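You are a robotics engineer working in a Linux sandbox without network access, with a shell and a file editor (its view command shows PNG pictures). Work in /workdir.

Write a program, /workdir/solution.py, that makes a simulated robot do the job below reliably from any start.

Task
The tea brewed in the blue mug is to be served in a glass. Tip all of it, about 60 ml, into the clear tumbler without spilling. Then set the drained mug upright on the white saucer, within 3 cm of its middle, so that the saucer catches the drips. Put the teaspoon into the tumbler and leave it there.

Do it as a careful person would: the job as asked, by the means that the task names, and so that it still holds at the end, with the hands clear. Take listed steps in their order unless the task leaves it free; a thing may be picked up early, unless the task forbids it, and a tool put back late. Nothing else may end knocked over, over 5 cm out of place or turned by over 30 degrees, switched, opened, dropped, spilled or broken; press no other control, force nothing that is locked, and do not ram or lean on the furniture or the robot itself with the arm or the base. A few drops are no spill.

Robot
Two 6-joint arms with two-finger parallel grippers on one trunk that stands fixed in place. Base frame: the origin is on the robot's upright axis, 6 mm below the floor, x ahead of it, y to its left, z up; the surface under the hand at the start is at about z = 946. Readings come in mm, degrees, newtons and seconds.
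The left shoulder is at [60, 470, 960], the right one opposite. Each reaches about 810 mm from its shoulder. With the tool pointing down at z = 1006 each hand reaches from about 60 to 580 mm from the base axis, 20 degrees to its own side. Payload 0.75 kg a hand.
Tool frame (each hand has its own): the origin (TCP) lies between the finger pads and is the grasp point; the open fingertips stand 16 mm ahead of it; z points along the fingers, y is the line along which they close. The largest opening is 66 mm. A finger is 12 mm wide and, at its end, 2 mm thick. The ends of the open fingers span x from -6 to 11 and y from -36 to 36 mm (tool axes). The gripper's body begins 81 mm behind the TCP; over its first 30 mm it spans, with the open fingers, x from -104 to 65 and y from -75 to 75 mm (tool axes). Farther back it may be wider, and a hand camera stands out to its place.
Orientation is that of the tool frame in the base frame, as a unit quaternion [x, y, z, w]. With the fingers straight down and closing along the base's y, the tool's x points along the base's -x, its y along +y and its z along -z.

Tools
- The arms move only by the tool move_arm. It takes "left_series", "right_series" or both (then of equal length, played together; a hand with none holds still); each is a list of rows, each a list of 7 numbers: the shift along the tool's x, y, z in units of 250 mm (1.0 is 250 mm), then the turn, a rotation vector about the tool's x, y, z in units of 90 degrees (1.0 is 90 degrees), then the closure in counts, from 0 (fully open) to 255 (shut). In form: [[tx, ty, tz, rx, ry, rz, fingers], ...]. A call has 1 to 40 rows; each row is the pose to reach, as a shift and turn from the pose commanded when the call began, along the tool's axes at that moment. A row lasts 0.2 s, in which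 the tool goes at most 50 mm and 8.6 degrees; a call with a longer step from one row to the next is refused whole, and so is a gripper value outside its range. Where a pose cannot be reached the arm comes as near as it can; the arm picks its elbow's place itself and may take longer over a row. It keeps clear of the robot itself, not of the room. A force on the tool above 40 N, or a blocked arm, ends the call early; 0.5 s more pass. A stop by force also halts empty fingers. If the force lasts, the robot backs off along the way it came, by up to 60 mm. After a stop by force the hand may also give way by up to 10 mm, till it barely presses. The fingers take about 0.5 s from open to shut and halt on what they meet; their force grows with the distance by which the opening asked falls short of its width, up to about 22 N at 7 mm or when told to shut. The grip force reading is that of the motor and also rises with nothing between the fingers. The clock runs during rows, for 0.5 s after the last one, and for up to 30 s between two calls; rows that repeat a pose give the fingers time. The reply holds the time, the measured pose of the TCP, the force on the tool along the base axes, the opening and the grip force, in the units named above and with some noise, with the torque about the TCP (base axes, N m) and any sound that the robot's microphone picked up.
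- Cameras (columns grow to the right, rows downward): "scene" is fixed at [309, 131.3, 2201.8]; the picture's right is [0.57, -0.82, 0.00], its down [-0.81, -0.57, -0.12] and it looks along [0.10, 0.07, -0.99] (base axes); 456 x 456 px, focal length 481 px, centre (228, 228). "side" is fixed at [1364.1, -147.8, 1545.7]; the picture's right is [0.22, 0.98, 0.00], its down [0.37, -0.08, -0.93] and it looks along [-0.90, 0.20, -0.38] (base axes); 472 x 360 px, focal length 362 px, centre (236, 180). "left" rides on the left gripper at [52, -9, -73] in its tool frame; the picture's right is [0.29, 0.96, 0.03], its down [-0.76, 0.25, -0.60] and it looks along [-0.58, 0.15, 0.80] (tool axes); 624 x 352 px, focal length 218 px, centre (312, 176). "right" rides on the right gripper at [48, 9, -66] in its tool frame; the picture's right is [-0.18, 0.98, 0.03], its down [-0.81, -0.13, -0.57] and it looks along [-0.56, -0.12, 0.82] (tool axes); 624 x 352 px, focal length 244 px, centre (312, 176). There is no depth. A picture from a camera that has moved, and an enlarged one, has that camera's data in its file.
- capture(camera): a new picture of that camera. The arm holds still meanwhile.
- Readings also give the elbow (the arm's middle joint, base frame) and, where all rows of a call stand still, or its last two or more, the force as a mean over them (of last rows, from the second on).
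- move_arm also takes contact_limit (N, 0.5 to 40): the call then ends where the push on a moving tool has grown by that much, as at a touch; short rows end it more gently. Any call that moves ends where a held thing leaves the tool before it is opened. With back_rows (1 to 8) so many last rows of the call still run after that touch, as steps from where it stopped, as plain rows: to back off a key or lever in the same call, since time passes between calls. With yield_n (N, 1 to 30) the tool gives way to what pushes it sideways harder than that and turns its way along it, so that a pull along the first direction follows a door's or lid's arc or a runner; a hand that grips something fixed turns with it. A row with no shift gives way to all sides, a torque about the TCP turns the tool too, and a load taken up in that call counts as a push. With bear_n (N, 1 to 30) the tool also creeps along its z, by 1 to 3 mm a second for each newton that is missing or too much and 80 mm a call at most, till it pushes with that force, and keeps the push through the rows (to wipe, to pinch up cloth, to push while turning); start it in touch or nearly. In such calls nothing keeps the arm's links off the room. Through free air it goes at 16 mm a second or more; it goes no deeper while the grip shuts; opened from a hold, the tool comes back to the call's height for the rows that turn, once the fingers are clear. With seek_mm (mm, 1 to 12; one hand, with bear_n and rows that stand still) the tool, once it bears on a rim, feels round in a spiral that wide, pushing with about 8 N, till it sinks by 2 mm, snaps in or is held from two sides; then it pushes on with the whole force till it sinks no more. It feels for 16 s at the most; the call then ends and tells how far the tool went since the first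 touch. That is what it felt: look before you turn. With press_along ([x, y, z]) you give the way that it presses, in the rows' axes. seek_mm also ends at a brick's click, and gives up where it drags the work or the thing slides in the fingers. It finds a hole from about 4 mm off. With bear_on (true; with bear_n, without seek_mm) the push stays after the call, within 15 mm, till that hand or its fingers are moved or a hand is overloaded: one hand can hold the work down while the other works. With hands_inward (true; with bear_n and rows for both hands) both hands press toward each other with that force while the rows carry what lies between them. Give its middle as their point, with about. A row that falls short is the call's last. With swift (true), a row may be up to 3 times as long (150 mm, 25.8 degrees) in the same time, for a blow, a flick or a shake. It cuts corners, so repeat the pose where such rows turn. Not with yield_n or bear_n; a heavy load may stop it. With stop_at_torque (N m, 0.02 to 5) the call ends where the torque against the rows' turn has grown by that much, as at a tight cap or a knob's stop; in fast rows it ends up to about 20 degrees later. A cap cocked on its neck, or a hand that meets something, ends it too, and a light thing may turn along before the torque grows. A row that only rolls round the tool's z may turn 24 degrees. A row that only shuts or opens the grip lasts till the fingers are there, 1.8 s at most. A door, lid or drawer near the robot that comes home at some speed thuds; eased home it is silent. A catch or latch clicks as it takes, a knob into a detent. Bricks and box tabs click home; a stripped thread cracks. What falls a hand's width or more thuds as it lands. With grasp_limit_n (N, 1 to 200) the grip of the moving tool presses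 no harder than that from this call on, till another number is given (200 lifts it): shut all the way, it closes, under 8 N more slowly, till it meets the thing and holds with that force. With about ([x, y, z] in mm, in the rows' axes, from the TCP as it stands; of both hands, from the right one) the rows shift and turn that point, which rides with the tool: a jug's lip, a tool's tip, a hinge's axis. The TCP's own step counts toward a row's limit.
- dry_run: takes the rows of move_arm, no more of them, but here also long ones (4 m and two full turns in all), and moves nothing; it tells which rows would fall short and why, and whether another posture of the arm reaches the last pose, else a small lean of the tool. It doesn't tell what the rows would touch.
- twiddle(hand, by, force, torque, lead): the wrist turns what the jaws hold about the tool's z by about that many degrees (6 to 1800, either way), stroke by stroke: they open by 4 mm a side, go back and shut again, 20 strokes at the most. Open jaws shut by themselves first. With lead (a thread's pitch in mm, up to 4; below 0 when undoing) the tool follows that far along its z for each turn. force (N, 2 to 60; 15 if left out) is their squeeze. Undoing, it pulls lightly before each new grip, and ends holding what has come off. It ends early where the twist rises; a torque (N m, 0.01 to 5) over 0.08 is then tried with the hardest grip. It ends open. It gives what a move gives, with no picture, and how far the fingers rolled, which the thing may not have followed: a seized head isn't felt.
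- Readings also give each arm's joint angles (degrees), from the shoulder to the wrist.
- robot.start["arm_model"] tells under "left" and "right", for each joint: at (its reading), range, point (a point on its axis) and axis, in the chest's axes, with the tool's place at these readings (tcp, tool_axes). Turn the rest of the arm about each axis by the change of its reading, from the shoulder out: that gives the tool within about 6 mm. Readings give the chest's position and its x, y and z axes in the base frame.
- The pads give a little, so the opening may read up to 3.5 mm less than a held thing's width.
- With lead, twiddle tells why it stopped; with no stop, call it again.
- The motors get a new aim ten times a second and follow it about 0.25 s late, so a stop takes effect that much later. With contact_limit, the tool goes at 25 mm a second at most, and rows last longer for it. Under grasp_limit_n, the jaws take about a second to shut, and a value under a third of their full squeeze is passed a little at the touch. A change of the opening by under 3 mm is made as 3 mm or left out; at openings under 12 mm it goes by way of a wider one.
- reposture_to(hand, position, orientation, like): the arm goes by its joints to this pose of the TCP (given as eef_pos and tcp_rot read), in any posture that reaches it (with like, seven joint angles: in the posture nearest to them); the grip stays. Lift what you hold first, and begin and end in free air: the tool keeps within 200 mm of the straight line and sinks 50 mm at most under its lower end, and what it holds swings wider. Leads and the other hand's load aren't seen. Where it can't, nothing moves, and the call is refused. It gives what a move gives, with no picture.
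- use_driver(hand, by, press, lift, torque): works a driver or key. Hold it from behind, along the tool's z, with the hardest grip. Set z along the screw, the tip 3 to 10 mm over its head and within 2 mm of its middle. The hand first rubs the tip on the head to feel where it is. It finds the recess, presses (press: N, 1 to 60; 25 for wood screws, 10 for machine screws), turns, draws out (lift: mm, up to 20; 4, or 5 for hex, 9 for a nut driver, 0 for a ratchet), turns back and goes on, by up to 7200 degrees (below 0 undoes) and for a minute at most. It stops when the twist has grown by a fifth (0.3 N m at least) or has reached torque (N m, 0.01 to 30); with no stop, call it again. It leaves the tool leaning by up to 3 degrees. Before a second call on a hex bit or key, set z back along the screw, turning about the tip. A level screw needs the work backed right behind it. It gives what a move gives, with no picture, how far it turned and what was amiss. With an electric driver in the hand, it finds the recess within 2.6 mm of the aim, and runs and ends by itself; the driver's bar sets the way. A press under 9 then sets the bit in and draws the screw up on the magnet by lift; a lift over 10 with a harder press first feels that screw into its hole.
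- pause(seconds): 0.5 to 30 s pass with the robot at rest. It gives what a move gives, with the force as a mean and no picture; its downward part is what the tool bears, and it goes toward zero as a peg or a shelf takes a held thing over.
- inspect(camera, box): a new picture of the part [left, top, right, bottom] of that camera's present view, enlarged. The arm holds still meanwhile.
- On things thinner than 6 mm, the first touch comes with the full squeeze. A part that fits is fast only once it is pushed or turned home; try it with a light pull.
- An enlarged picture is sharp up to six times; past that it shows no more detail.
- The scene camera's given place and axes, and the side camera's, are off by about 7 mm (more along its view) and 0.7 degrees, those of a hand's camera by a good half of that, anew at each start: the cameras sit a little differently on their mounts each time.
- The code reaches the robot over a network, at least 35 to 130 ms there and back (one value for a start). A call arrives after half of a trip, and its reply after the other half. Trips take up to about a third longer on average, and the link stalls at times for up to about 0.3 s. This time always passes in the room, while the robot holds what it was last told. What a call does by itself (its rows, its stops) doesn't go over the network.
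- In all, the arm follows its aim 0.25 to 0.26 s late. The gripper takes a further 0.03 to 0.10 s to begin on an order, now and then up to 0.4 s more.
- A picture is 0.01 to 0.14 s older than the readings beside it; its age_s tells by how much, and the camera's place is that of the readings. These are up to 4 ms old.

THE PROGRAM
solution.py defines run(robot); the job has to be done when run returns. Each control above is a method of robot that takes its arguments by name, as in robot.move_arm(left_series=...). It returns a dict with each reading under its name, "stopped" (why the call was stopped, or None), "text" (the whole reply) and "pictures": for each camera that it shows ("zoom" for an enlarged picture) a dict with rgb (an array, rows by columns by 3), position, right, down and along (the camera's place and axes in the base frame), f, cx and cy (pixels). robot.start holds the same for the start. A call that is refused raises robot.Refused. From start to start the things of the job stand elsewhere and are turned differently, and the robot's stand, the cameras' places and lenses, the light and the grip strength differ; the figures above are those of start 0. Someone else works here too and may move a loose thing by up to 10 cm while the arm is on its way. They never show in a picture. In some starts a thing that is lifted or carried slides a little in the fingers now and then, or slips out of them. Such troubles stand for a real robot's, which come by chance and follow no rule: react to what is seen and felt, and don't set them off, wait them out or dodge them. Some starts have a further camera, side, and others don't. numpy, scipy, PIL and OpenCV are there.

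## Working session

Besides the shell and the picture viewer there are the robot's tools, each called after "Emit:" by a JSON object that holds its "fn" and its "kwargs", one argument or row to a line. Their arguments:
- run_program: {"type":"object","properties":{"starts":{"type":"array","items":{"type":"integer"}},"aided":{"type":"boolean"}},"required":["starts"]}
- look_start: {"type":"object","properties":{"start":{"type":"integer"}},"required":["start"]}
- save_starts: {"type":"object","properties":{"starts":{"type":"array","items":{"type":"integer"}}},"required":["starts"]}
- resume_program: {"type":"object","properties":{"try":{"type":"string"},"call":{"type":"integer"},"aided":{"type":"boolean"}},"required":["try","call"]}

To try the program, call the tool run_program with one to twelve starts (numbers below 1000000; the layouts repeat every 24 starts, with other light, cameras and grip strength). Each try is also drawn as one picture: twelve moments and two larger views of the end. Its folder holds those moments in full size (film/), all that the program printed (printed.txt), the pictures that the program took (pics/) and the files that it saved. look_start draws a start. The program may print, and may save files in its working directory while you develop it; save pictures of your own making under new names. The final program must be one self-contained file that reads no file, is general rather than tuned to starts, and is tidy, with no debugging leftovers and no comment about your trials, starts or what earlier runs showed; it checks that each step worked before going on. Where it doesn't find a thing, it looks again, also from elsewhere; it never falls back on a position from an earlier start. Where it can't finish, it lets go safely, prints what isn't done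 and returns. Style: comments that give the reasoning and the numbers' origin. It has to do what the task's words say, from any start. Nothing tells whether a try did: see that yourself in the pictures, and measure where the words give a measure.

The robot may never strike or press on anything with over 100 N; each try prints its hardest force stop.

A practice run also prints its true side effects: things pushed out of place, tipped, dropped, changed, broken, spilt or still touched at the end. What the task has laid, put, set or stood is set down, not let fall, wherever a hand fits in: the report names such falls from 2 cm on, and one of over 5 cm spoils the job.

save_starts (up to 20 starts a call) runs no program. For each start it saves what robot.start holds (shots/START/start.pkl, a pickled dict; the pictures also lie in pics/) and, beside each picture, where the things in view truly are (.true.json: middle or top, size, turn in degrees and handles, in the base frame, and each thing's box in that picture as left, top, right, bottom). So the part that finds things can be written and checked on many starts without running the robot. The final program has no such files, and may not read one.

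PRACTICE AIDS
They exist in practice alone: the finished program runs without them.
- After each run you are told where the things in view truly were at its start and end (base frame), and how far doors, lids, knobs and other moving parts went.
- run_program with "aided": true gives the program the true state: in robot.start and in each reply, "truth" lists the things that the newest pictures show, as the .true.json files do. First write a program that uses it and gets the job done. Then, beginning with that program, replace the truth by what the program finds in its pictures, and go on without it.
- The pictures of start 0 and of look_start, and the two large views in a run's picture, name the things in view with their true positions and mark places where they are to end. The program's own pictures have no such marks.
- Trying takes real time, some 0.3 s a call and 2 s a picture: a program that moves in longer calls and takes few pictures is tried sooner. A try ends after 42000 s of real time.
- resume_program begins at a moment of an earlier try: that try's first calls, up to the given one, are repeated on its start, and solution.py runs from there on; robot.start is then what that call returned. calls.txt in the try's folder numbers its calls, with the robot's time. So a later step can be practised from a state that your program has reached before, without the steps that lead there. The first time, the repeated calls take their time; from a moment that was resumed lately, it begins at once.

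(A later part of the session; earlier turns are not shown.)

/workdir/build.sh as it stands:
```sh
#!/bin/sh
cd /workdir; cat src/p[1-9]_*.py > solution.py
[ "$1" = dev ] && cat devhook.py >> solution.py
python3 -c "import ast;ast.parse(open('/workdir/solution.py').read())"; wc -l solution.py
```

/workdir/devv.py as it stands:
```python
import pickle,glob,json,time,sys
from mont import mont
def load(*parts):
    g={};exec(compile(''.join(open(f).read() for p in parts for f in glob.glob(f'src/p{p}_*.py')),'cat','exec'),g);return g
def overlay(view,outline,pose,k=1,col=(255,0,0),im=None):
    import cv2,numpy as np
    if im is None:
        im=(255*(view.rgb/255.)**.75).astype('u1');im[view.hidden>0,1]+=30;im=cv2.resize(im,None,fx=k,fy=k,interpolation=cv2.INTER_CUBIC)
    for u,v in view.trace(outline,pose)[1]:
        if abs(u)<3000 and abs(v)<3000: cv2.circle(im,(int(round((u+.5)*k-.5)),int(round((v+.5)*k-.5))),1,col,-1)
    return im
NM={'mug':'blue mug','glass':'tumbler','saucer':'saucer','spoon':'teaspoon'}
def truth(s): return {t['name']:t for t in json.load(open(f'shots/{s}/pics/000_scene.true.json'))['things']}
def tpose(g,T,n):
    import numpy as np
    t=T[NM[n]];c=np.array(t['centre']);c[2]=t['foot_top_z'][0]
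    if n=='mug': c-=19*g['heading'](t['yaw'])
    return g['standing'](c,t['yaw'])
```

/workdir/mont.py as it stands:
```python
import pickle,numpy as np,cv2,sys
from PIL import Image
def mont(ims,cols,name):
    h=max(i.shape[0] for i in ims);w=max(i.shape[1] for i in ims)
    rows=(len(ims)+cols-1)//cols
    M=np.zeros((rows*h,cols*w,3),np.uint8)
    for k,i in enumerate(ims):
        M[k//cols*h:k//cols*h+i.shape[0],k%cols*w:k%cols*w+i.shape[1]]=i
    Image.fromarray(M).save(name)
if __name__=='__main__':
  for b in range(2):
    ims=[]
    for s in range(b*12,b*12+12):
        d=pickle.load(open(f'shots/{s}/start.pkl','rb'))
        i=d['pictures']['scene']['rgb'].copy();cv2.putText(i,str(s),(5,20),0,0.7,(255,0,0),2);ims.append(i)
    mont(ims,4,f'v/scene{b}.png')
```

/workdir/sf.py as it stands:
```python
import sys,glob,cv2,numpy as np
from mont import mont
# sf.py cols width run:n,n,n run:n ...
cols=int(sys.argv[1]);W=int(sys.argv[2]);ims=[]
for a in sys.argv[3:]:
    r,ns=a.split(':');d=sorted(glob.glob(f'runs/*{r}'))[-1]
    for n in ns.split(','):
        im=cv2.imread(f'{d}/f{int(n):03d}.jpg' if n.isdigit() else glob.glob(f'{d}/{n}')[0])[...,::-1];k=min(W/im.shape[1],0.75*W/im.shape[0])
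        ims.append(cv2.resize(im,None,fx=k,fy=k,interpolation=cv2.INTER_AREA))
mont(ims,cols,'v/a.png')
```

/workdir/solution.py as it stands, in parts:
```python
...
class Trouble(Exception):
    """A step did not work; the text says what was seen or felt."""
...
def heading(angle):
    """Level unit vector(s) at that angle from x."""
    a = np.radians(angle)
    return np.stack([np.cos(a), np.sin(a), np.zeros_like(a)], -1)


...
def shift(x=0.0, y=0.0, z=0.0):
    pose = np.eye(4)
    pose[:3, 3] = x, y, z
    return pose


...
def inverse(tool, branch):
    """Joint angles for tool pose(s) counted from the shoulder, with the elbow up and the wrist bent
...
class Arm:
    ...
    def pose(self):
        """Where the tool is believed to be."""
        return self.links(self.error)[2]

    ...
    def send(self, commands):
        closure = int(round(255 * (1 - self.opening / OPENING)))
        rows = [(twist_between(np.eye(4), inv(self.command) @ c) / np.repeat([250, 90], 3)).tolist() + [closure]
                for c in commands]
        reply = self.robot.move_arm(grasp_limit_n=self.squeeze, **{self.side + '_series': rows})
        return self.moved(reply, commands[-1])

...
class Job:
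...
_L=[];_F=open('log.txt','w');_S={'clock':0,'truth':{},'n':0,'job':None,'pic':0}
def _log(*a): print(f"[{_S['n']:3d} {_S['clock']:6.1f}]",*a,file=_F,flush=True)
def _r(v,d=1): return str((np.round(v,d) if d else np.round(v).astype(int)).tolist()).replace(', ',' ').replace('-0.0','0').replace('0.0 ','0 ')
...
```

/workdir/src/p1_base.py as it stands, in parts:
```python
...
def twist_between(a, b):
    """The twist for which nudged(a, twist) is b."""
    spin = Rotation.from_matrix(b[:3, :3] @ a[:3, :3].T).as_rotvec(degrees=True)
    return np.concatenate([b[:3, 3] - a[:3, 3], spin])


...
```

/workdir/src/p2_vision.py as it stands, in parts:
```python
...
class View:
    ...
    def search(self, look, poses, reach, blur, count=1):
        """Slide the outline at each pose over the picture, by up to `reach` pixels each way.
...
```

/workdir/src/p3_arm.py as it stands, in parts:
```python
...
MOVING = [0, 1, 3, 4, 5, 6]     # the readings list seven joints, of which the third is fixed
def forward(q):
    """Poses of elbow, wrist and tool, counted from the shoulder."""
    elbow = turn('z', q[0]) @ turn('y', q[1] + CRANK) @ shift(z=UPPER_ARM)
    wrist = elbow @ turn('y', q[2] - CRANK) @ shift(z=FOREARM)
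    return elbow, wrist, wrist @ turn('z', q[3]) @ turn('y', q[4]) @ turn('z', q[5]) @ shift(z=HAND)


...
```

```bash
cd /workdir && python3 sf.py 3 520 start14:38,39,40,41,42,44 && tail -22 runs/016_start4/log.txt | cut -c1-190; tail -14 runs/016_start11/log.txt | cut -c1-170; tail -24 runs/016_start6/log.txt | cut -c1-170
```

```text
[ 27   15.1]  open 0.0 13.0
[ 29   18.2]    TRUTH blue mug [679, 585, 1029] -51 12 [969, 1089] [[712, 546, 1048]]
[ 29   18.2]  move l 6 at [706 541 1042] off [1.5 0.9 -1.9 -0.6 -1.0 0.4] q [-3 31 64 47 42 -55] w 10.5 
[ 29   18.2]   held mug [705.2 538.3 1040.0] tilt 1.3 yaw -58.2 TRUE-BELIEF [8.9 9.5 1.0]
[ 30   18.2]   fit 17 take.check_hold v0.44 s0.17 blue [-0.5 -0.4 0.4 5.0 -3.7 -2.2]
[ 30   18.2]   fit 17 take.check_hold v0.35 s0.62 blue [0 -0.3 0.5 -3.6 -0.1 -3.5]
[ 30   18.2]   learn left d [0 0 0 0 0 0.0] res [0 0 0 0 0 0.0] slip [6.1 2.8 4.2 -4.3 -27.6 -16.5] sc 7.0
[ 30   18.2]   held mug [705.8 540.9 1032.2] tilt 31.1 yaw -48.6 TRUE-BELIEF [8.3 6.9 8.8]
[ 31   20.8]    TRUTH blue mug [569, 598, 1043] -63 30 [981, 1104] [[597, 552, 1049]]
[ 31   20.8]  move l 7 at [593 550 1047] off [1.7 1.3 -1.7 -0.4 -0.7 0.7] q [3 18 71 15 65 -11] w 10.5 
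[ 31   20.8]   held mug [587.5 549.6 1038.2] tilt 0.8 yaw -59.3 TRUE-BELIEF [11.7 4.3 3.8]
[ 31   20.8] == pour
[ 32   21.6]    TRUTH blue mug [567, 597, 1043] -63 30 [982, 1105] [[595, 551, 1049]]
[ 32   21.6]  move l 1 at [591 549 1047] off [-0.2 0.7 -1.3 -0.3 -0.5 0.7] q [3 18 71 15 65 -11] w 10.5 
[ 32   21.6]   held mug [585.5 549.0 1038.6] tilt 0.6 yaw -59.3 TRUE-BELIEF [11.6 3.9 3.4]
[ 33   21.6]   fit 18 sight_from_above.check_hold v0.34 s0.56 blue [-0.1 0.1 -0.4 -0.6 0.6 -0.5]
[ 33   21.6]   fit 18 sight_from_above.check_hold v0.34 s0.60 blue [-0.6 -0.6 -0.7 -5.1 1.1 -4.7]
[ 33   21.6]   learn left d [0 0 0 0 0 0.0] res [-0.1 0 -0.1 -0.1 0.2 -0.2] slip [6.1 2.9 3.9 -5.0 -27.2 -16.7] sc 8.0
[ 33   21.6]   held mug [585.4 549.0 1038.9] tilt 0.1 yaw -58.8 TRUE-BELIEF [11.7 3.9 3.1]
[ 34   21.6]   fit 19 pour.sight_from_above v0.31 s0.23 blue [-0.8 3.2 2.8 -0.6 -0.1 0.1]
[ 34   21.6] TROUBLE in sight_from_above the mug is not seen in the hand
[ 34   21.6] END
[ 30   23.1]   fit 17 take.check_hold v0.50 s0.81 blue [-0.9 -0.1 -0.9 2.4 8.4 3.2]
[ 30   23.1]   learn left d [0 0 0 0 0 0.0] res [0 -0.2 -0.3 0.2 0.7 0.2] slip [-0.9 0.1 -0.5 2.2 7.7 3.1] sc 7.1
[ 30   23.1]   held mug [704.9 106.6 1016.4] tilt 7.6 yaw -102.0 TRUE-BELIEF [2.3 -0.2 0.6]
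[ 31   24.2]    TRUTH blue mug [702, 168, 1008] -101 8 [956, 1061] [[693, 115, 1017]]
[ 31   24.2] STOPPED move_arm stopped in row 2 (left hand): the force on the tool passed its limit at 40 N (the readings are from after the stop); the commanded pose is n
[ 31   24.2]  move l 2 at [708 111 1009] off [6.5 -5.9 -32.7 1.8 7.0 3.2] q [-37 47 51 -112 -29 104] w 8.1 
[ 32   25.5]    TRUTH blue mug [702, 166, 999] -102 7 [947, 1051] [[691, 113, 1007]]
[ 32   25.5] STOPPED move_arm stopped in row 4 (left hand): the force on the tool passed its limit at 40 N (the readings are from after the stop); the commanded pose is n
[ 32   25.5]  move l 5 at [706 109 999] off [4.2 -8.1 -43.1 1.7 6.7 2.4] q [-37 47 54 -107 -27 99] w 8.1 
[ 33   27.4]    TRUTH blue mug [703, 168, 999] -102 7 [947, 1051] [[693, 116, 1007]]
[ 33   27.4] STOPPED move_arm stopped in row 7 (left hand): the force on the tool passed its limit at 40 N (the readings are from after the stop); the commanded pose is n
[ 33   27.4]  move l 12 at [708 111 999] off [6.2 -5.5 -42.9 1.6 6.6 2.6] q [-36 47 53 -107 -27 99] w 8.1 
[ 33   27.4] TROUBLE in carry the left arm was stopped: stopped in row 7 (left hand): the force on the tool passed its limit at 40 N (the readings are from after the stop
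[ 33   27.4] END
[ 73   86.8]  move r 3 at [386 -219 1027] off [-1.1 -0.3 -1.2 -0.6 0.4 -0.1] q [37 12 83 -1 86 -147] w 66.0 
[ 75   86.8]   fit 33 confirm.examine v0.00 s0.00 detail [0 0 0 0 0 0.0]
[ 75   86.8]   fit 34 take.sight v0.95 s0.90 detail [-2.0 0 -1.1 1.7 -1.1 -0.7]
[ 75   86.8]   learn right d [-0.1 0.8 -1.0 -0.3 0.2 0.2] res [0.7 0 1.4 1.4 -0.9 -0.5] slip [-0.1 1.6 -2.1 15.1 0.3 -3.2] sc 2.6
[ 76   88.0]  move r 2 at [397 -210 1000] off [-0.4 0.9 -1.2 -0.5 0.4 -0.1] q [36 15 83 0 82 -147] w 66.0 
[ 78   88.0]   fit 35 confirm.examine v0.00 s0.00 detail [0 0 0 0 0 0.0]
[ 78   88.0]   fit 36 take.sight v1.00 s0.92 detail [-1.1 0.3 -0.3 1.3 -0.1 0.1]
[ 78   88.0]   learn right d [0.1 0 0.8 -0.1 0 0] res [0 0.2 -0.2 1.2 -0.1 0.1] slip [-0.1 1.6 -2.0 15.1 0.3 -3.2] sc 1.6
[ 79   89.2]  move r 2 at [399 -210 985] off [1.0 0.5 -0.9 -0.4 0.5 -0.1] q [36 15 85 0 80 -147] w 26.0 
[ 81   89.2]   fit 37 confirm.examine v0.00 s0.00 detail [0 0 0 0 0 0.0]
[ 81   89.2]   fit 38 take.sight v0.87 s0.88 detail [-0.2 -0.2 0.6 -0.3 -0.9 0]
[ 81   89.2]   learn right d [0.3 0.1 -0.2 0 0.1 0] res [0.1 -0.1 0.5 -0.3 -0.8 0] slip [-0.1 1.6 -2.0 15.1 0.3 -3.2] sc 1.4
[ 82   90.3]  move r 2 at [399 -211 968] off [0.9 -0.4 -0.5 -0.4 0.4 0] q [36 16 88 0 76 -147] w 26.0 
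[ 83   91.3]  move r 2 at [399 -211 964] off [0.9 -0.3 -0.3 -0.4 0.4 0] q [36 16 89 0 75 -147] w 26.0 T
[ 84   92.3]  move r 2 at [398 -211 960] off [0.6 0 0.1 -0.3 0.2 0] q [36 16 89 0 74 -147] w 26.0 T
[ 85   93.3]  move r 2 at [397 -211 956] off [-0.2 0 0.4 -0.5 0.3 -0.1] q [36 16 90 0 74 -147] w 26.0 T
[ 86   94.2]  move r 2 at [397 -210 956] off [-0.3 0.2 3.6 -0.4 0.2 0] q [36 16 90 0 74 -147] w 25.6 T
[ 87   95.6]  move r 4 at [397 -210 955] off [-0.2 0.3 7.5 -0.1 -0.2 0] q [36 16 90 0 73 -147] w 25.2 T
[ 88   97.0]  open 0.0 7.2
[ 90  100.3]    TRUTH teaspoon [381, -221, 941] -172 5 [932, 949] [[400, -218, 940]]
[ 90  100.3] STOPPED move_arm stopped in row 6 (right hand): the held thing left the tool; the commanded pose is now the measured one
[ 90  100.3]  move r 6 at [399 -210 1001] off [0.8 0.4 0.4 0.2 -0.2 0.0] q [36 14 84 0 81 -147] w 0.0 
[ 90  100.3] TROUBLE in carry the right arm was stopped: stopped in row 6 (right hand): the held thing left the tool; the commanded pose is now the measured one
[ 90  100.3] END
```

View /workdir/v/a.png

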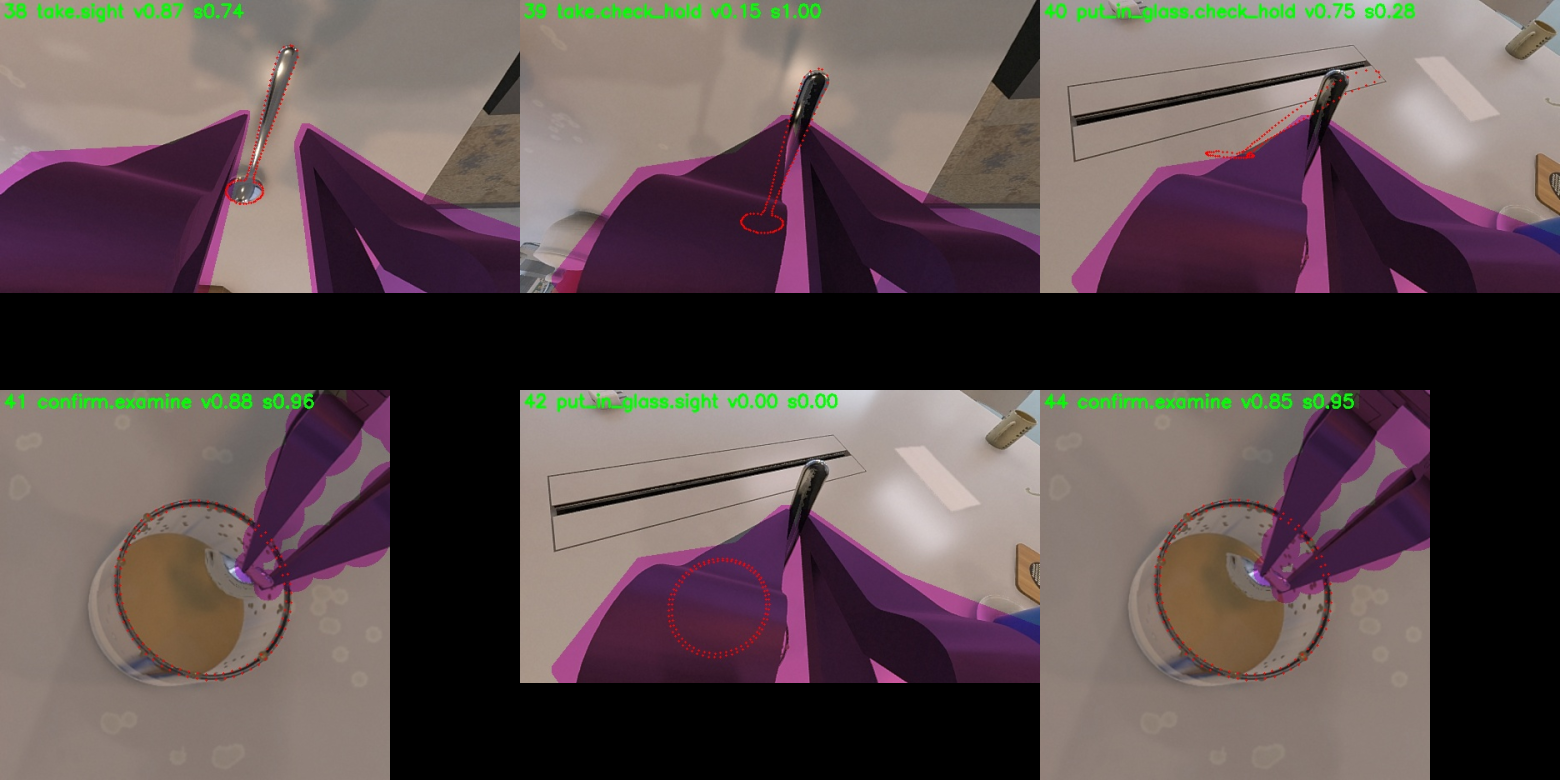

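```bash
cd /workdir && python3 sf.py 3 520 start4:12,14,15,16,17,19 && head -52 runs/016_start4/log.txt | tail -42| cut -c1-170; python3 -c "
import pickle;L=pickle.load(open('runs/016_start11/texts.pkl','rb'));print(L[-1][2])"
```

```text
[  5    0.0]   fit 4 find.examine v1.00 s1.00 pale [-0.5 -0.5 -0.1 0 0 0.0]
[  5    0.0] find saucer ('[570.5 472.1 940.0]', '0.0', 'above', '-0.1')
[  6    0.0]   fit 5 find.examine v1.00 s0.85 detail [1.2 -2.5 2.3 0 0 -0.7]
[  6    0.0] find spoon ('[345.2 845.5 940.0]', '-82.7', 'above', '2.3')
[  6    0.0] level 0.1 {'mug': '[663.7 599.1]', 'glass': '[494.2 706.8]', 'saucer': '[570.5 472.2]', 'spoon': '[345.2 845.6]'}
[  6    0.0] == survey
[  8    0.0]   fit 6 find.examine v1.00 s0.77 blue [0.7 5.5 -8.6 0 0 2.0]
[  9    0.0]   fit 7 find.examine v1.00 s0.99 blue [0.1 0.8 -1.0 0 0 -0.2]
[  9    0.0] find mug ('[663.7 599.1 940.0]', '-58.1', 'above', '-1.0')
[ 10    0.0]   fit 8 find.examine v1.00 s1.00 dark [1.3 -5.5 8.3 0 0 0]
[ 10    0.0] find glass ('[494.2 706.8 940.0]', '0', 'above', '8.3')
[ 10    0.0] best_hold 0.75 left 1 mug p[72 2 57] z[0 0.83 -0.56] x[0 -0.56 -0.83] serves=True
[ 10    0.0] == take
[ 11    4.7]  swing l at [624 513 1179] off [0.2 0.5 -0.8 -0.1 0.2 0.1] q [-6 14 65 37 58 -46]
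[ 12    6.3]  move l 5 at [641 511 1097] off [-0.6 -0.3 0.2 0.1 0.2 0.3] q [-6 17 77 45 47 -58] w 66.0 
[ 14    6.3]   fit 9 confirm.examine v0.77 s0.99 blue [-0.1 -1.4 2.2 0 0 0.0]
[ 14    6.3]   fit 10 take.sight v0.58 s0.54 blue [-7.0 -4.1 0.4 1.5 1.6 0.4]
[ 15    7.7]  move l 3 at [652 509 1048] off [-0.8 -0.4 0.1 0.2 0.1 0.2] q [-6 20 81 51 41 -66] w 66.0 
[ 17    7.7]   fit 11 confirm.examine v0.80 s1.00 blue [0.2 1.2 -1.9 0 0 0]
[ 17    7.7]   fit 12 take.sight v0.81 s0.81 blue [-10 -1.9 3.7 2.6 2.3 -0.9]
[ 17    7.7]   learn left d [-2.3 1.6 -10.4 -2.7 -0.9 1.0] res [-0.4 0.6 0.1 -0.1 1.5 0.1] slip [0 0 0 0 0 0.0] sc 3.1
[ 18    8.9]  move l 2 at [668 518 1018] off [-0.1 0.1 -0.8 0.3 -0.3 0.4] q [-6 25 78 54 40 -67] w 66.0 
[ 20    8.9]   fit 13 confirm.examine v0.77 s0.95 blue [0.2 1.5 -2.3 0 0 -0.1]
[ 20    8.9]   fit 14 take.sight v0.87 s0.79 blue [-0.6 -0.3 1.3 0.7 -0.2 -1.6]
[ 20    8.9]   learn left d [1.1 0.8 -0.6 -0.4 0.1 0.5] res [-0.2 -0.1 0.2 0.4 -0.1 -1.1] slip [0 0 0 0 0 0.0] sc 2.2
[ 21   10.1]  move l 2 at [679 525 1011] off [-0.1 1.0 0.7 0 -0.6 0.6] q [-5 27 77 55 39 -67] w 24.6 
[ 23   10.1]   fit 15 confirm.examine v0.66 s0.98 blue [0.2 1.6 -2.5 0 0 -0.1]
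[ 23   10.1]   fit 16 take.sight v0.71 s0.79 blue [0.1 0 0.8 0.9 -0.3 0.6]
[ 23   10.1]   learn left d [-0.1 0.4 0.2 -0.2 0 0] res [0.1 0.1 0 0.7 -0.3 0.6] slip [0 0 0 0 0 0.0] sc 1.9
[ 24   11.2]  move l 1 at [682 527 1008] off [0.1 1.1 0.1 -0.1 -0.5 0.4] q [-4 28 76 55 39 -66] w 24.6 
[ 25   12.8]    TRUTH blue mug [673, 583, 994] -56 0 [947, 1042] [[703, 539, 1002]]
[ 25   12.8]  move l 5 at [702 535 994] off [1.7 -2.2 0.2 0.3 -0.6 0] q [-3 32 72 54 38 -65] w 24.4 
[ 26   13.7]    TRUTH blue mug [678, 583, 994] -52 0 [947, 1042] [[711, 541, 1002]]
[ 26   13.7]  move l 2 at [704 538 996] off [0.7 -1.3 -1.2 -0.1 -0.5 -0.2] q [-3 32 70 52 38 -63] w 16.4 T
[ 27   15.1]    TRUTH blue mug [678, 585, 996] -51 2 [946, 1045] [[711, 543, 1005]]
[ 27   15.1]  open 0.0 13.0
[ 29   18.2]    TRUTH blue mug [679, 585, 1029] -51 12 [969, 1089] [[712, 546, 1048]]
[ 29   18.2]  move l 6 at [706 541 1042] off [1.5 0.9 -1.9 -0.6 -1.0 0.4] q [-3 31 64 47 42 -55] w 10.5 
[ 29   18.2]   held mug [705.2 538.3 1040.0] tilt 1.3 yaw -58.2 TRUE-BELIEF [8.9 9.5 1.0]
[ 30   18.2]   fit 17 take.check_hold v0.44 s0.17 blue [-0.5 -0.4 0.4 5.0 -3.7 -2.2]
[ 30   18.2]   fit 17 take.check_hold v0.35 s0.62 blue [0 -0.3 0.5 -3.6 -0.1 -3.5]
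[ 30   18.2]   learn left d [0 0 0 0 0 0.0] res [0 0 0 0 0 0.0] slip [6.1 2.8 4.2 -4.3 -27.6 -16.5] sc 7.0
clock: 27.4
left_eef_pos: [695.4, 110.0, 1011.5]
left_tcp_rot: [0.051, 0.801, -0.059, 0.593]
left_ft_force: [-12.2, 9.7, -1.4]
left_ft_torque: [-0.04, -0.2, -0.36]
left_grip_width: 8.1
left_grasp_force: 24.9
left_joint angles: [36.4, 46.7, 0.0, 53.5, 107.0, -27.1, -98.5]
left_elbow: [268.9, 315.9, 1122.1]
right_eef_pos: [300.0, -469.9, 1158.0]
right_tcp_rot: [0.001, 1.0, -0.001, -0.004]
right_ft_force: [-0.2, 1.1, -0.9]
right_ft_torque: [-0.04, -0.32, -0.07]
right_grip_width: 65.9
right_grasp_force: 0.0
right_joint angles: [0.1, -19.4, 0.0, 90.9, -0.1, 108.9, 0.2]
right_elbow: [17.1, -470.0, 1263.0]
left joints allow a turn about the tool's z of: [70.0, -270.0]
chest position: [0.1, 0.0, 959.9]
chest axes: [[1.0, 0.0, 0.0], [0.0, 1.0, 0.0], [0.0, 0.0, 1.0]]
stops so far: 3, the hardest at 40 N
stopped in row 7 (left hand): the force on the tool passed its limit at 40 N (the readings are from after the stop); the commanded pose is now the measured one
```

View /workdir/v/a.png

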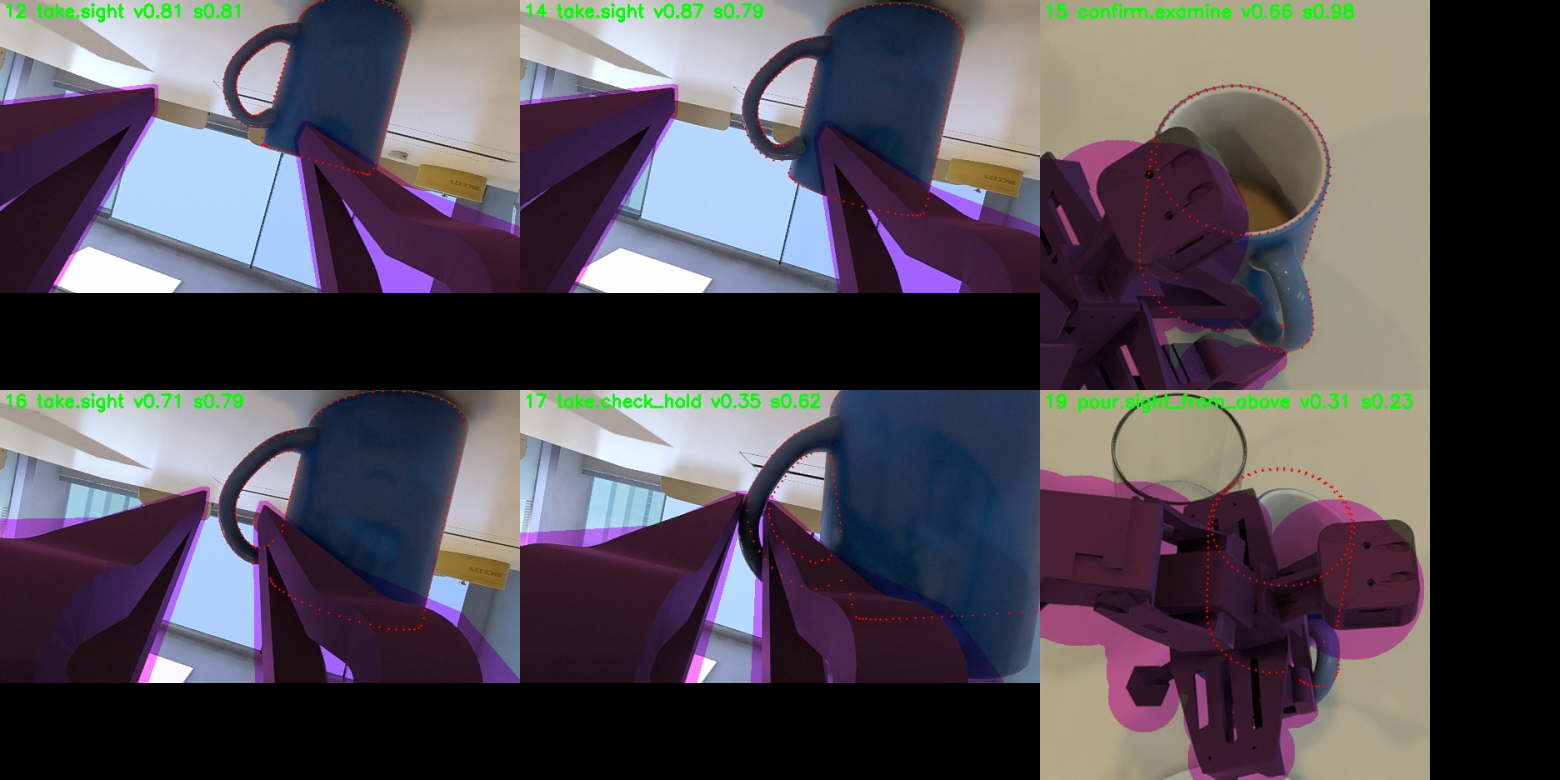

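```bash
cd /workdir && cat > t9.py <<'E'
from devv import *
import re
G=load(1,2,3);globals().update(G)
def jac(q):
    T=forward(q)[2];J=np.stack([twist_between(T,forward(q+0.01*e)[2])/0.01 for e in np.eye(6)],1)
    J[:3]*=np.degrees(1)/1000;return J
def rows(d):
    out=[]
    for n,k,t in pickle.load(open(d+'/texts.pkl','rb')):
        if 'left_joint' not in t: continue
        g=lambda key:np.array(json.loads(re.search(key+r': (\[.*\])',t).group(1)))
        for s in('left','right'):
            q=g(s+'_joint angles')[MOVING]*(np.array([-1,1,1,-1,1,-1]) if s=='left' else 1)
            if q[1]<-15: continue
            W=np.r_[g(s+'_ft_force'),g(s+'_ft_torque')];w=float(re.search(s+r'_grip_width: (.*)',t).group(1))
            out.append((n,s,q,W,jac(q).T@W,w,'stopped in' in t))
    return out
if __name__=='__main__':
  for d in sys.argv[1:]:
    last=None
    for n,s,q,W,tau,w,st in rows(d):
        dq=np.zeros(6) if last is None else q-last;last=q
        print(n,s[0],q.round().astype(int),'dq',dq[[0,1,2,4]].round(1),'F',np.linalg.norm(W[:3]).round(),'tau',tau.round(1),'w',w,'STOP' if st else '')
E
python3 t9.py runs/016_start11 runs/016_start4; python3 t9.py runs/016_start14 | sed -n 8,34p
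```

```text
11 l [ -40   21   65 -126  -37  122] dq [0. 0. 0. 0.] F 13.0 tau [ 1.6 -0.4  2.  -0.2 -1.5  0.1] w 65.9 
12 l [ -40   26   74 -108  -31  100] dq [-0.2  5.   9.3  5.5] F 6.0 tau [ 0.1 -3.  -2.5  0.4 -0.  -0.1] w 65.9 
15 l [-41  30  76 -98 -32  86] dq [-0.8  3.9  2.2 -0.2] F 6.0 tau [-0.1 -3.6 -2.7  0.5  0.4 -0.1] w 65.9 
18 l [-40  37  68 -97 -31  87] dq [ 1.3  7.7 -8.1  0.6] F 20.0 tau [ 1.2 -1.8  2.3 -0.4 -2.1  0.1] w 65.9 
21 l [-39  40  66 -97 -30  88] dq [ 0.9  2.2 -2.6  1.2] F 21.0 tau [ 1.6 -2.3  2.1 -0.5 -2.3 -0.1] w 24.6 
24 l [-39  40  65 -97 -29  88] dq [ 0.2  0.7 -0.8  0.4] F 20.0 tau [ 1.7 -2.   2.2 -0.5 -2.3 -0.1] w 24.6 
25 l [ -37   46   57 -103  -28   96] dq [ 1.3  5.4 -8.4  1.1] F 23.0 tau [ 1.9 -1.9  2.3 -0.2 -2.6  0.1] w 24.6 
26 l [ -37   47   54 -106  -28   99] dq [ 0.3  1.2 -2.7  0. ] F 24.0 tau [ 1.9 -2.2  2.  -0.2 -2.2  0.1] w 16.5 
27 l [ -37   47   54 -107  -28  100] dq [ 0.1  0.  -0.2  0. ] F 22.0 tau [ 1.6 -2.6  1.5 -0.2 -2.1 -0.1] w 8.4 
28 l [ -37   47   54 -107  -28  100] dq [0. 0. 0. 0.] F 22.0 tau [ 1.9 -2.7  1.5 -0.2 -2.2 -0.1] w 8.4 
29 l [ -37   47   49 -116  -30  109] dq [ 0.   0.1 -4.7 -1.8] F 23.0 tau [-1.6 12.8  6.  -1.4  1.  -0.1] w 8.1 
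31 l [ -37   47   51 -112  -29  104] dq [0.3 0.  2.  1.1] F 22.0 tau [ 2.6  1.4  3.8 -0.7 -2.3 -0.1] w 8.1 STOP
32 l [ -37   47   53 -108  -27   99] dq [-0.1 -0.1  2.3  1.7] F 14.0 tau [ 2.4  0.4  2.2 -0.2 -1.3  0.1] w 8.1 STOP
33 l [ -36   47   54 -107  -27   98] dq [ 0.3 -0.1  0.2  0.2] F 16.0 tau [ 1.4  0.   2.2 -0.2 -1.3  0.1] w 8.1 STOP
11 l [ -6  14  65  37  58 -46] dq [0. 0. 0. 0.] F 21.0 tau [ 2.4  0.9  5.  -0.6  4.2 -0. ] w 66.0 
12 l [ -6  17  77  45  47 -58] dq [ -0.2   2.8  11.7 -10.8] F 8.0 tau [ 0.  -3.4 -3.1  0.7 -0.7 -0.1] w 66.0 
15 l [ -6  20  81  51  41 -66] dq [ 0.   3.3  4.5 -5.4] F 7.0 tau [-0.3 -3.4 -3.1  0.6 -0.6 -0.1] w 66.0 
18 l [ -6  25  78  54  40 -67] dq [ 0.7  4.6 -2.9 -1.2] F 19.0 tau [ 2.2 -0.2  4.1 -0.7  3.1 -0.1] w 66.0 
21 l [ -5  27  77  54  39 -66] dq [ 0.9  1.8 -1.5 -1.3] F 20.0 tau [ 1.3 -0.4  4.1 -0.7  3.   0. ] w 24.6 
24 l [ -4  28  76  54  39 -66] dq [ 0.2  0.8 -0.7 -0.3] F 20.0 tau [ 2.1 -0.9  3.8 -0.5  3.1 -0. ] w 24.6 
25 l [ -3  32  72  54  38 -65] dq [ 1.2  4.5 -4.7 -1.1] F 21.0 tau [ 1.2 -0.4  4.1 -0.6  3.1  0.1] w 24.4 
26 l [ -3  32  70  52  38 -63] dq [ 0.5  0.3 -1.2  0. ] F 22.0 tau [ 1.5  0.3  4.7 -0.6  3.   0.1] w 16.4 
27 l [ -3  32  70  53  38 -62] dq [ 0.   0.1 -0.3  0.3] F 18.0 tau [ 1.  -0.5  3.4 -0.2  2.3  0.2] w 13.0 
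28 l [ -3  32  70  53  38 -62] dq [0. 0. 0. 0.] F 19.0 tau [ 1.8 -0.9  3.4 -0.2  2.6  0.2] w 13.0 
29 l [ -3  31  64  47  42 -55] dq [ 0.1 -1.5 -5.6  4.3] F 13.0 tau [ 0.4  7.9  4.8 -1.2  0.5 -0.1] w 10.5 
31 l [  4  18  71  15  65 -11] dq [  6.1 -12.7   6.7  23.1] F 22.0 tau [-0.9  2.7 -3.3 -0.1 -4.1 -0.1] w 10.5 
32 l [  3  18  71  15  66 -11] dq [-0.1 -0.3  0.2  0.3] F 21.0 tau [-1.   2.1 -3.8 -0.4 -4.2 -0.2] w 10.5 
26 l [-37  32  77  72  46 -90] dq [ 0.5  0.3 -1.3 -0.3] F 19.0 tau [ 1.8  0.1  4.1 -1.   3.   0.1] w 16.0 
27 l [-37  32  77  72  46 -89] dq [ 0.   0.  -0.1 -0.1] F 18.0 tau [ 1.7 -1.4  2.9 -0.6  2.7  0.1] w 9.6 
28 l [-37  32  77  72  46 -89] dq [0. 0. 0. 0.] F 18.0 tau [ 2.7 -0.3  3.8 -0.8  3.   0.1] w 9.6 
29 l [-37  30  72  66  48 -82] dq [ 0.  -2.  -5.2  2.1] F 14.0 tau [ 0.6  8.4  5.5 -1.8  0.  -0.1] w 8.8 
31 l [-30  23  85  78  38 -89] dq [ 6.9 -7.  13.7 -9.5] F 24.0 tau [-2.6  4.7 -2.   0.  -2.7 -0.3] w 8.8 
32 l [-31  23  85  78  38 -89] dq [-0.2 -0.1  0.1 -0.1] F 9.0 tau [-1.1  1.9 -0.7 -0.2 -1.1 -0.3] w 8.8 
36 l [-16  12  83  15  20 -59] dq [ 14.1 -10.1  -2.3 -17.7] F 11.0 tau [ 0.2  7.2  5.4 -0.2  2.2 -0.1] w 8.8 
40 l [-12  12  82 -12  19 -41] dq [ 4.4 -0.5 -0.8 -1.1] F 12.0 tau [ 0.5  7.5  5.7  0.1  2.  -0.1] w 8.8 
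44 l [  2  13  81 -72  32 -13] dq [14.1  1.  -1.3 12.9] F 20.0 tau [-2.7  0.1  4.4  0.9  2.2  0.2] w 8.4 
45 l [  9  16  80 -89  42 -16] dq [ 7.3  3.4 -1.5  9.9] F 17.0 tau [-2.2  0.2  3.5  1.3  1.8  0.2] w 8.4 
46 l [  9  16  80 -89  42 -16] dq [0. 0. 0. 0.] F 18.0 tau [-2.8  0.2  3.7  1.4  1.9  0.3] w 8.4 
47 l [-31  22  89  89  36 -98] dq [-40.    5.2   9.9  -5.9] F 4.0 tau [ 0.6 -1.8 -1.6  0.  -0.2 -0.3] w 8.4 
48 l [-66  37  64  75  56 -87] dq [-35.   15.  -24.9  20.3] F 26.0 tau [ 4.   0.9  4.9 -1.6  3.9 -0.1] w 8.4 
51 l [-66  39  67  80  57 -93] dq [-0.1  2.4  2.2  0.5] F 5.0 tau [-0.6 -1.5 -1.8  0.4 -1.  -0.3] w 8.4 
52 l [-66  40  66  80  57 -94] dq [-0.1  0.9 -0.8  0.3] F 17.0 tau [ 2.9  0.   2.9 -1.3  2.9 -0.2] w 8.4 
53 l [-66  40  67  81  57 -94] dq [0.  0.  1.1 0.1] F 9.0 tau [-0.6 -0.3 -1.7  0.4 -1.3 -0.2] w 8.4 
54 l [-66  40  67  81  57 -95] dq [0.  0.1 0.1 0. ] F 22.0 tau [ 3.2 -1.4  3.  -1.3  3.6 -0.1] w 8.4 
55 l [-66  40  67  82  57 -95] dq [ 0.   0.2 -0.1  0. ] F 24.0 tau [ 3.4 -1.7  3.  -0.9  3.8  0. ] w 8.4 
56 l [-66  40  68  84  58 -98] dq [-0.4 -0.3  1.4  0.2] F 24.0 tau [-3.1  0.3 -3.9  1.5 -4.   0.1] w 8.8 
57 l [-66  40  68  84  58 -98] dq [0. 0. 0. 0.] F 6.0 tau [ 1.3  0.4  1.3 -0.4  0.8  0. ] w 12.8 
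58 l [-66  40  68  84  58 -98] dq [0. 0. 0. 0.] F 6.0 tau [ 1.   0.5  1.2 -0.3  0.7  0.1] w 18.0 
59 l [ -71   36   76   85   61 -101] dq [-4.3 -4.4  7.5  3.9] F 23.0 tau [-3.7  3.  -2.5  0.9 -4.3 -0. ] w 18.0 
60 l [-74  22  65  73  69 -76] dq [ -3.7 -13.5 -10.5   7.3] F 9.0 tau [ 0.3  4.7  3.3 -1.5  0.  -0. ] w 18.0 
61 l [-74  22  65  73  69 -76] dq [ 0.  -0.2 -0.1  0.2] F 8.0 tau [ 0.   3.6  2.8 -1.3  0.1 -0. ] w 66.0 
66 l [ -7   1  66  12 110 -67] dq [ 67.7 -21.2   0.9  41.5] F 19.0 tau [ 1.1  1.3  4.9 -0.1  3.3  0. ] w 66.0 
67 l [ -6  -4  92  12  90 -72] dq [  0.2  -5.   25.5 -19.9] F 18.0 tau [-0.2 -0.3 -4.9  0.4 -2.8  0. ] w 66.0 
70 l [ -7  -3 100  12  82 -76] dq [-0.3  1.   8.5 -8.1] F 8.0 tau [-0.  -2.  -2.7  0.3 -0.3  0. ] w 66.0 
```

```bash
cd /workdir && grep -E "move|swing|TRUTH blue" runs/016_start11/log.txt | cut -c1-150; python3 -c "
import pickle;L=pickle.load(open('runs/016_start11/texts.pkl','rb'))
for n,k,t in L[24:]: print(n,k,[l for l in t.split('\n') if l.startswith(('clock','left_ft','left_joint','left_eef'))])"; tail -8 runs/016_start11/calls.txt | cut -c1-600; ls runs/016_start11 runs/016_start11/film | head -80 | tr '\n' ' '
```

```text
[  0    0.0]    TRUTH blue mug [705, 166, 995] -109 0 [948, 1043] [[687, 116, 1003]]
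[ 11    8.9]  swing l at [602 143 1184] off [1.3 -0.7 3.6 -0.3 -1.0 -0.2] q [-40 21 65 -126 -37 122]
[ 12   10.5]  move l 5 at [614 131 1092] off [-1.4 0.3 -0.7 0 -0.3 0.4] q [-40 26 74 -108 -31 100] w 65.9 
[ 15   12.0]  move l 3 at [624 121 1034] off [-1.0 -1.5 0.5 -0.3 -0.4 0.0] q [-41 30 77 -98 -32 86] w 65.9 
[ 18   13.4]  move l 3 at [658 118 1010] off [0.9 1.1 2.7 -0.3 -0.7 0.3] q [-40 37 69 -97 -31 87] w 65.9 
[ 21   14.7]  move l 2 at [671 115 1003] off [0.5 0.4 0.6 -0.5 -0.7 0.7] q [-39 39 66 -97 -30 88] w 24.6 
[ 24   15.9]  move l 1 at [675 114 1001] off [0.1 -0.4 0.2 -0.5 -0.6 0.5] q [-39 40 65 -97 -29 88] w 24.6 
[ 25   17.4]  move l 5 at [699 111 993] off [-0.2 0.4 -0.1 -0.1 -0.8 0.1] q [-37 45 57 -103 -28 95] w 24.6 
[ 26   18.6]    TRUTH blue mug [706, 165, 995] -108 0 [948, 1043] [[689, 114, 1003]]
[ 26   18.6]  move l 3 at [704 109 996] off [0.7 -0.6 -1.8 -0.2 -0.9 0.0] q [-37 47 54 -105 -28 99] w 16.5 T
[ 27   20.0]    TRUTH blue mug [704, 166, 997] -106 5 [944, 1050] [[690, 114, 1003]]
[ 29   23.1]    TRUTH blue mug [702, 164, 1018] -102 9 [965, 1071] [[692, 112, 1025]]
[ 29   23.1]  move l 6 at [708 107 1018] off [2.9 -2.1 -22.1 -0.7 0.4 0.4] q [-37 47 49 -115 -30 109] w 8.1 
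[ 31   24.2]    TRUTH blue mug [702, 168, 1008] -101 8 [956, 1061] [[693, 115, 1017]]
[ 31   24.2] STOPPED move_arm stopped in row 2 (left hand): the force on the tool passed its limit at 40 N (the readings are from after the stop); the
[ 31   24.2]  move l 2 at [708 111 1009] off [6.5 -5.9 -32.7 1.8 7.0 3.2] q [-37 47 51 -112 -29 104] w 8.1 
[ 32   25.5]    TRUTH blue mug [702, 166, 999] -102 7 [947, 1051] [[691, 113, 1007]]
[ 32   25.5] STOPPED move_arm stopped in row 4 (left hand): the force on the tool passed its limit at 40 N (the readings are from after the stop); the
[ 32   25.5]  move l 5 at [706 109 999] off [4.2 -8.1 -43.1 1.7 6.7 2.4] q [-37 47 54 -107 -27 99] w 8.1 
[ 33   27.4]    TRUTH blue mug [703, 168, 999] -102 7 [947, 1051] [[693, 116, 1007]]
[ 33   27.4] STOPPED move_arm stopped in row 7 (left hand): the force on the tool passed its limit at 40 N (the readings are from after the stop); the
[ 33   27.4]  move l 12 at [708 111 999] off [6.2 -5.5 -42.9 1.6 6.6 2.6] q [-36 47 53 -107 -27 99] w 8.1 
25 move_arm ['clock: 17.4', 'left_eef_pos: [686.3, 109.7, 1005.6]', 'left_ft_force: [-18.6, 13.1, 1.3]', 'left_ft_torque: [0.24, -0.05, 0.4]', 'left_joint angles: [37.3, 45.6, 0.0, 56.6, 102.9, -28.3, -95.8]']
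26 move_arm ['clock: 18.6', 'left_eef_pos: [691.6, 107.6, 1008.7]', 'left_ft_force: [-19.1, 14.1, 1.4]', 'left_ft_torque: [0.04, -0.1, -0.1]', 'left_joint angles: [37.0, 46.8, 0.0, 53.9, 105.7, -28.3, -98.9]']
27 move_arm ['clock: 20.0', 'left_eef_pos: [692.0, 108.4, 1007.6]', 'left_ft_force: [-18.1, 12.8, 2.0]', 'left_ft_torque: [-0.04, -0.05, 0.07]', 'left_joint angles: [36.9, 46.8, 0.0, 53.7, 106.9, -28.3, -99.8]']
28 pause ['clock: 21.1', 'left_eef_pos: [692.0, 108.4, 1007.6]', 'left_ft_force: [-18.0, 13.1, 2.1]', 'left_ft_torque: [-0.06, -0.05, 0.08]', 'left_joint angles: [36.9, 46.8, 0.0, 53.7, 106.9, -28.3, -99.8]']
29 move_arm ['clock: 23.1', 'left_eef_pos: [694.4, 106.2, 1029.8]', 'left_ft_force: [12.3, -9.1, -16.6]', 'left_ft_torque: [-0.28, -0.17, -0.33]', 'left_joint angles: [36.9, 46.9, 0.0, 49.0, 115.5, -30.1, -108.7]']
30 capture []
31 move_arm ['clock: 24.2', 'left_eef_pos: [695.4, 109.5, 1021.3]', 'left_ft_force: [-16.6, 14.0, -4.0]', 'left_ft_torque: [-0.26, -0.11, -0.29]', 'left_joint angles: [36.6, 46.9, 0.0, 51.0, 112.1, -29.0, -104.1]']
32 move_arm ['clock: 25.5', 'left_eef_pos: [693.4, 107.4, 1011.3]', 'left_ft_force: [-9.7, 10.1, -1.9]', 'left_ft_torque: [-0.1, -0.24, -0.47]', 'left_joint angles: [36.7, 46.8, 0.0, 53.3, 107.7, -27.3, -99.3]']
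33 move_arm ['clock: 27.4', 'left_eef_pos: [695.4, 110.0, 1011.5]', 'left_ft_force: [-12.2, 9.7, -1.4]', 'left_ft_torque: [-0.04, -0.2, -0.36]', 'left_joint angles: [36.4, 46.7, 0.0, 53.5, 107.0, -27.1, -98.5]']
26 18.6 s move_arm
27 20.0 s move_arm
28 21.1 s pause
29 23.1 s move_arm
30 23.2 s capture
31 24.2 s move_arm
32 25.5 s move_arm
33 27.4 s move_arm
runs/016_start11: calls.txt f001.jpg f002.jpg f003.jpg f004.jpg f005.jpg f006.jpg f007.jpg f008.jpg f009.jpg f010.jpg f011.jpg f012.jpg f013.jpg f014.jpg f015.jpg f016.jpg f017.jpg film film.png h009.pkl h011.pkl h013.pkl h015.pkl h017.pkl log.txt pics printed.txt solution.py texts.pkl  runs/016_start11/film: 00_0s.png 01_0s.png 02_0s.png 03_2s.png 04_9s.png 05_9s.png 06_15s.png 07_15s.png 08_20s.png 09_25s.png 10_25s.png 11_27s.png 
```

View /workdir/runs/016_start11/film.png

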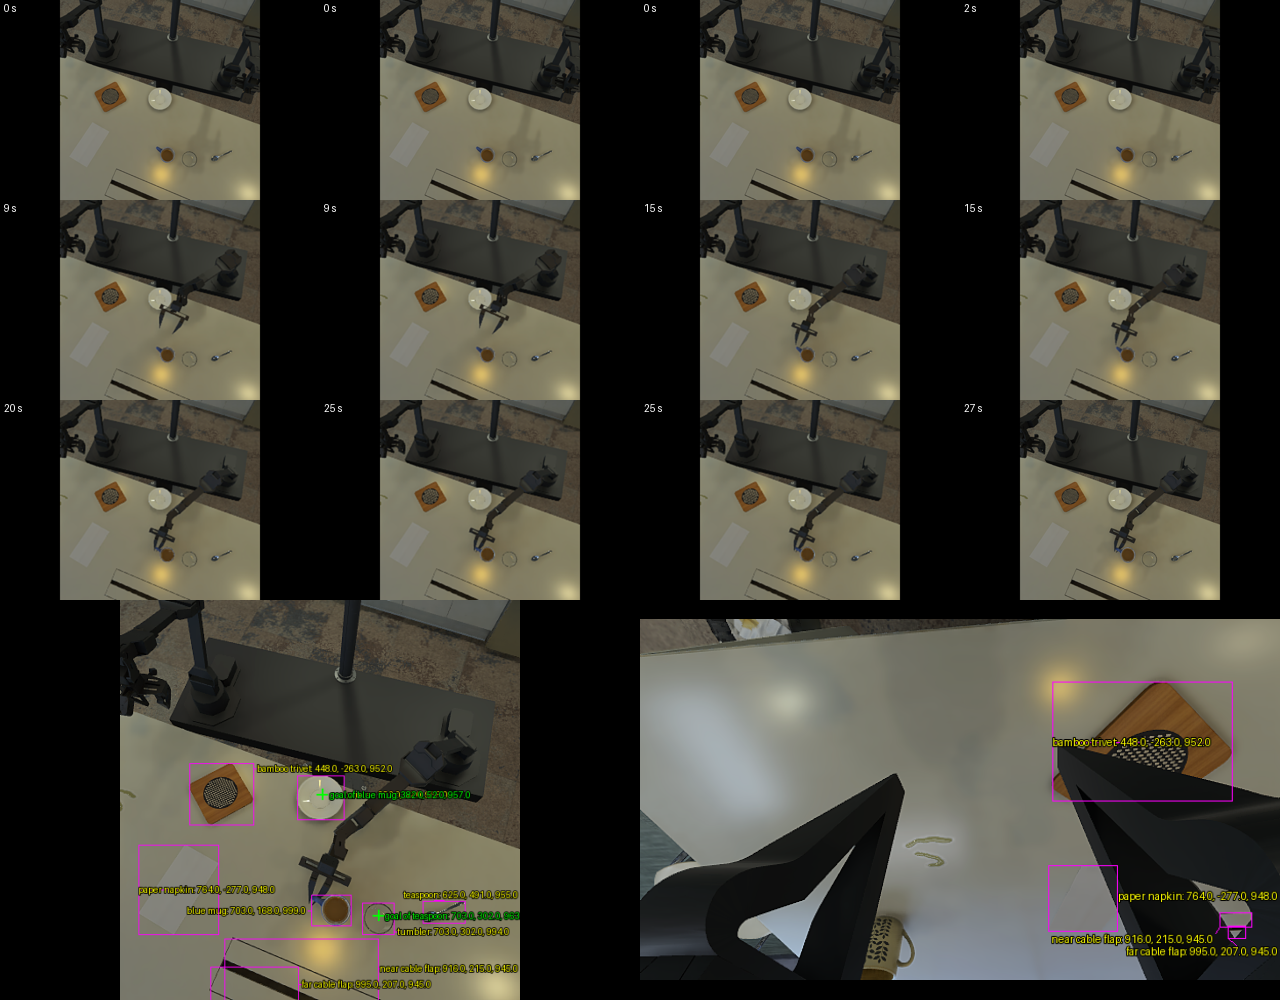

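```bash
cd /workdir && cat > x3.py <<'E'

def _carry(self,poses,speed=0,spin=0):
    arm=self.hold.arm
    qc=inverse(shift(*-arm.shoulder)@arm.command,arm.branch)
    def step(d):
        nonlocal qc
        qc=qc+d;c=shift(*arm.shoulder)@forward(qc)[2]
        st=arm.send([c]);t=_L[-1][2];F=[l for l in t.split('\n') if l.startswith(arm.side+'_ft_force')][0]
        F=np.array(eval(F.split(':')[1]));r=heading(arm.q[0])
        _log('X cmd',_r(qc[1:3]),'q',_r(arm.q[1:3]),'err',_r((arm.q-qc)[[1,2,3,4]]),'Frad',_r(F@r),'Fz',F[2],'z',_r(arm.pose[2,3]),st and 'STOP')
        if st: raise Trouble('x')
    e=np.eye(6)
    for _ in range(10): step(-e[1])
    for _ in range(5): step(e[1])
    for _ in range(5): step(e[2])
    for _ in range(2): step(-e[2]*.75)
    for _ in range(8): step(-e[1])
    raise Trouble('done')
Job.carry=_carry
E
./build.sh dev; cat x3.py >> solution.py
```

```text
1454 solution.py
```

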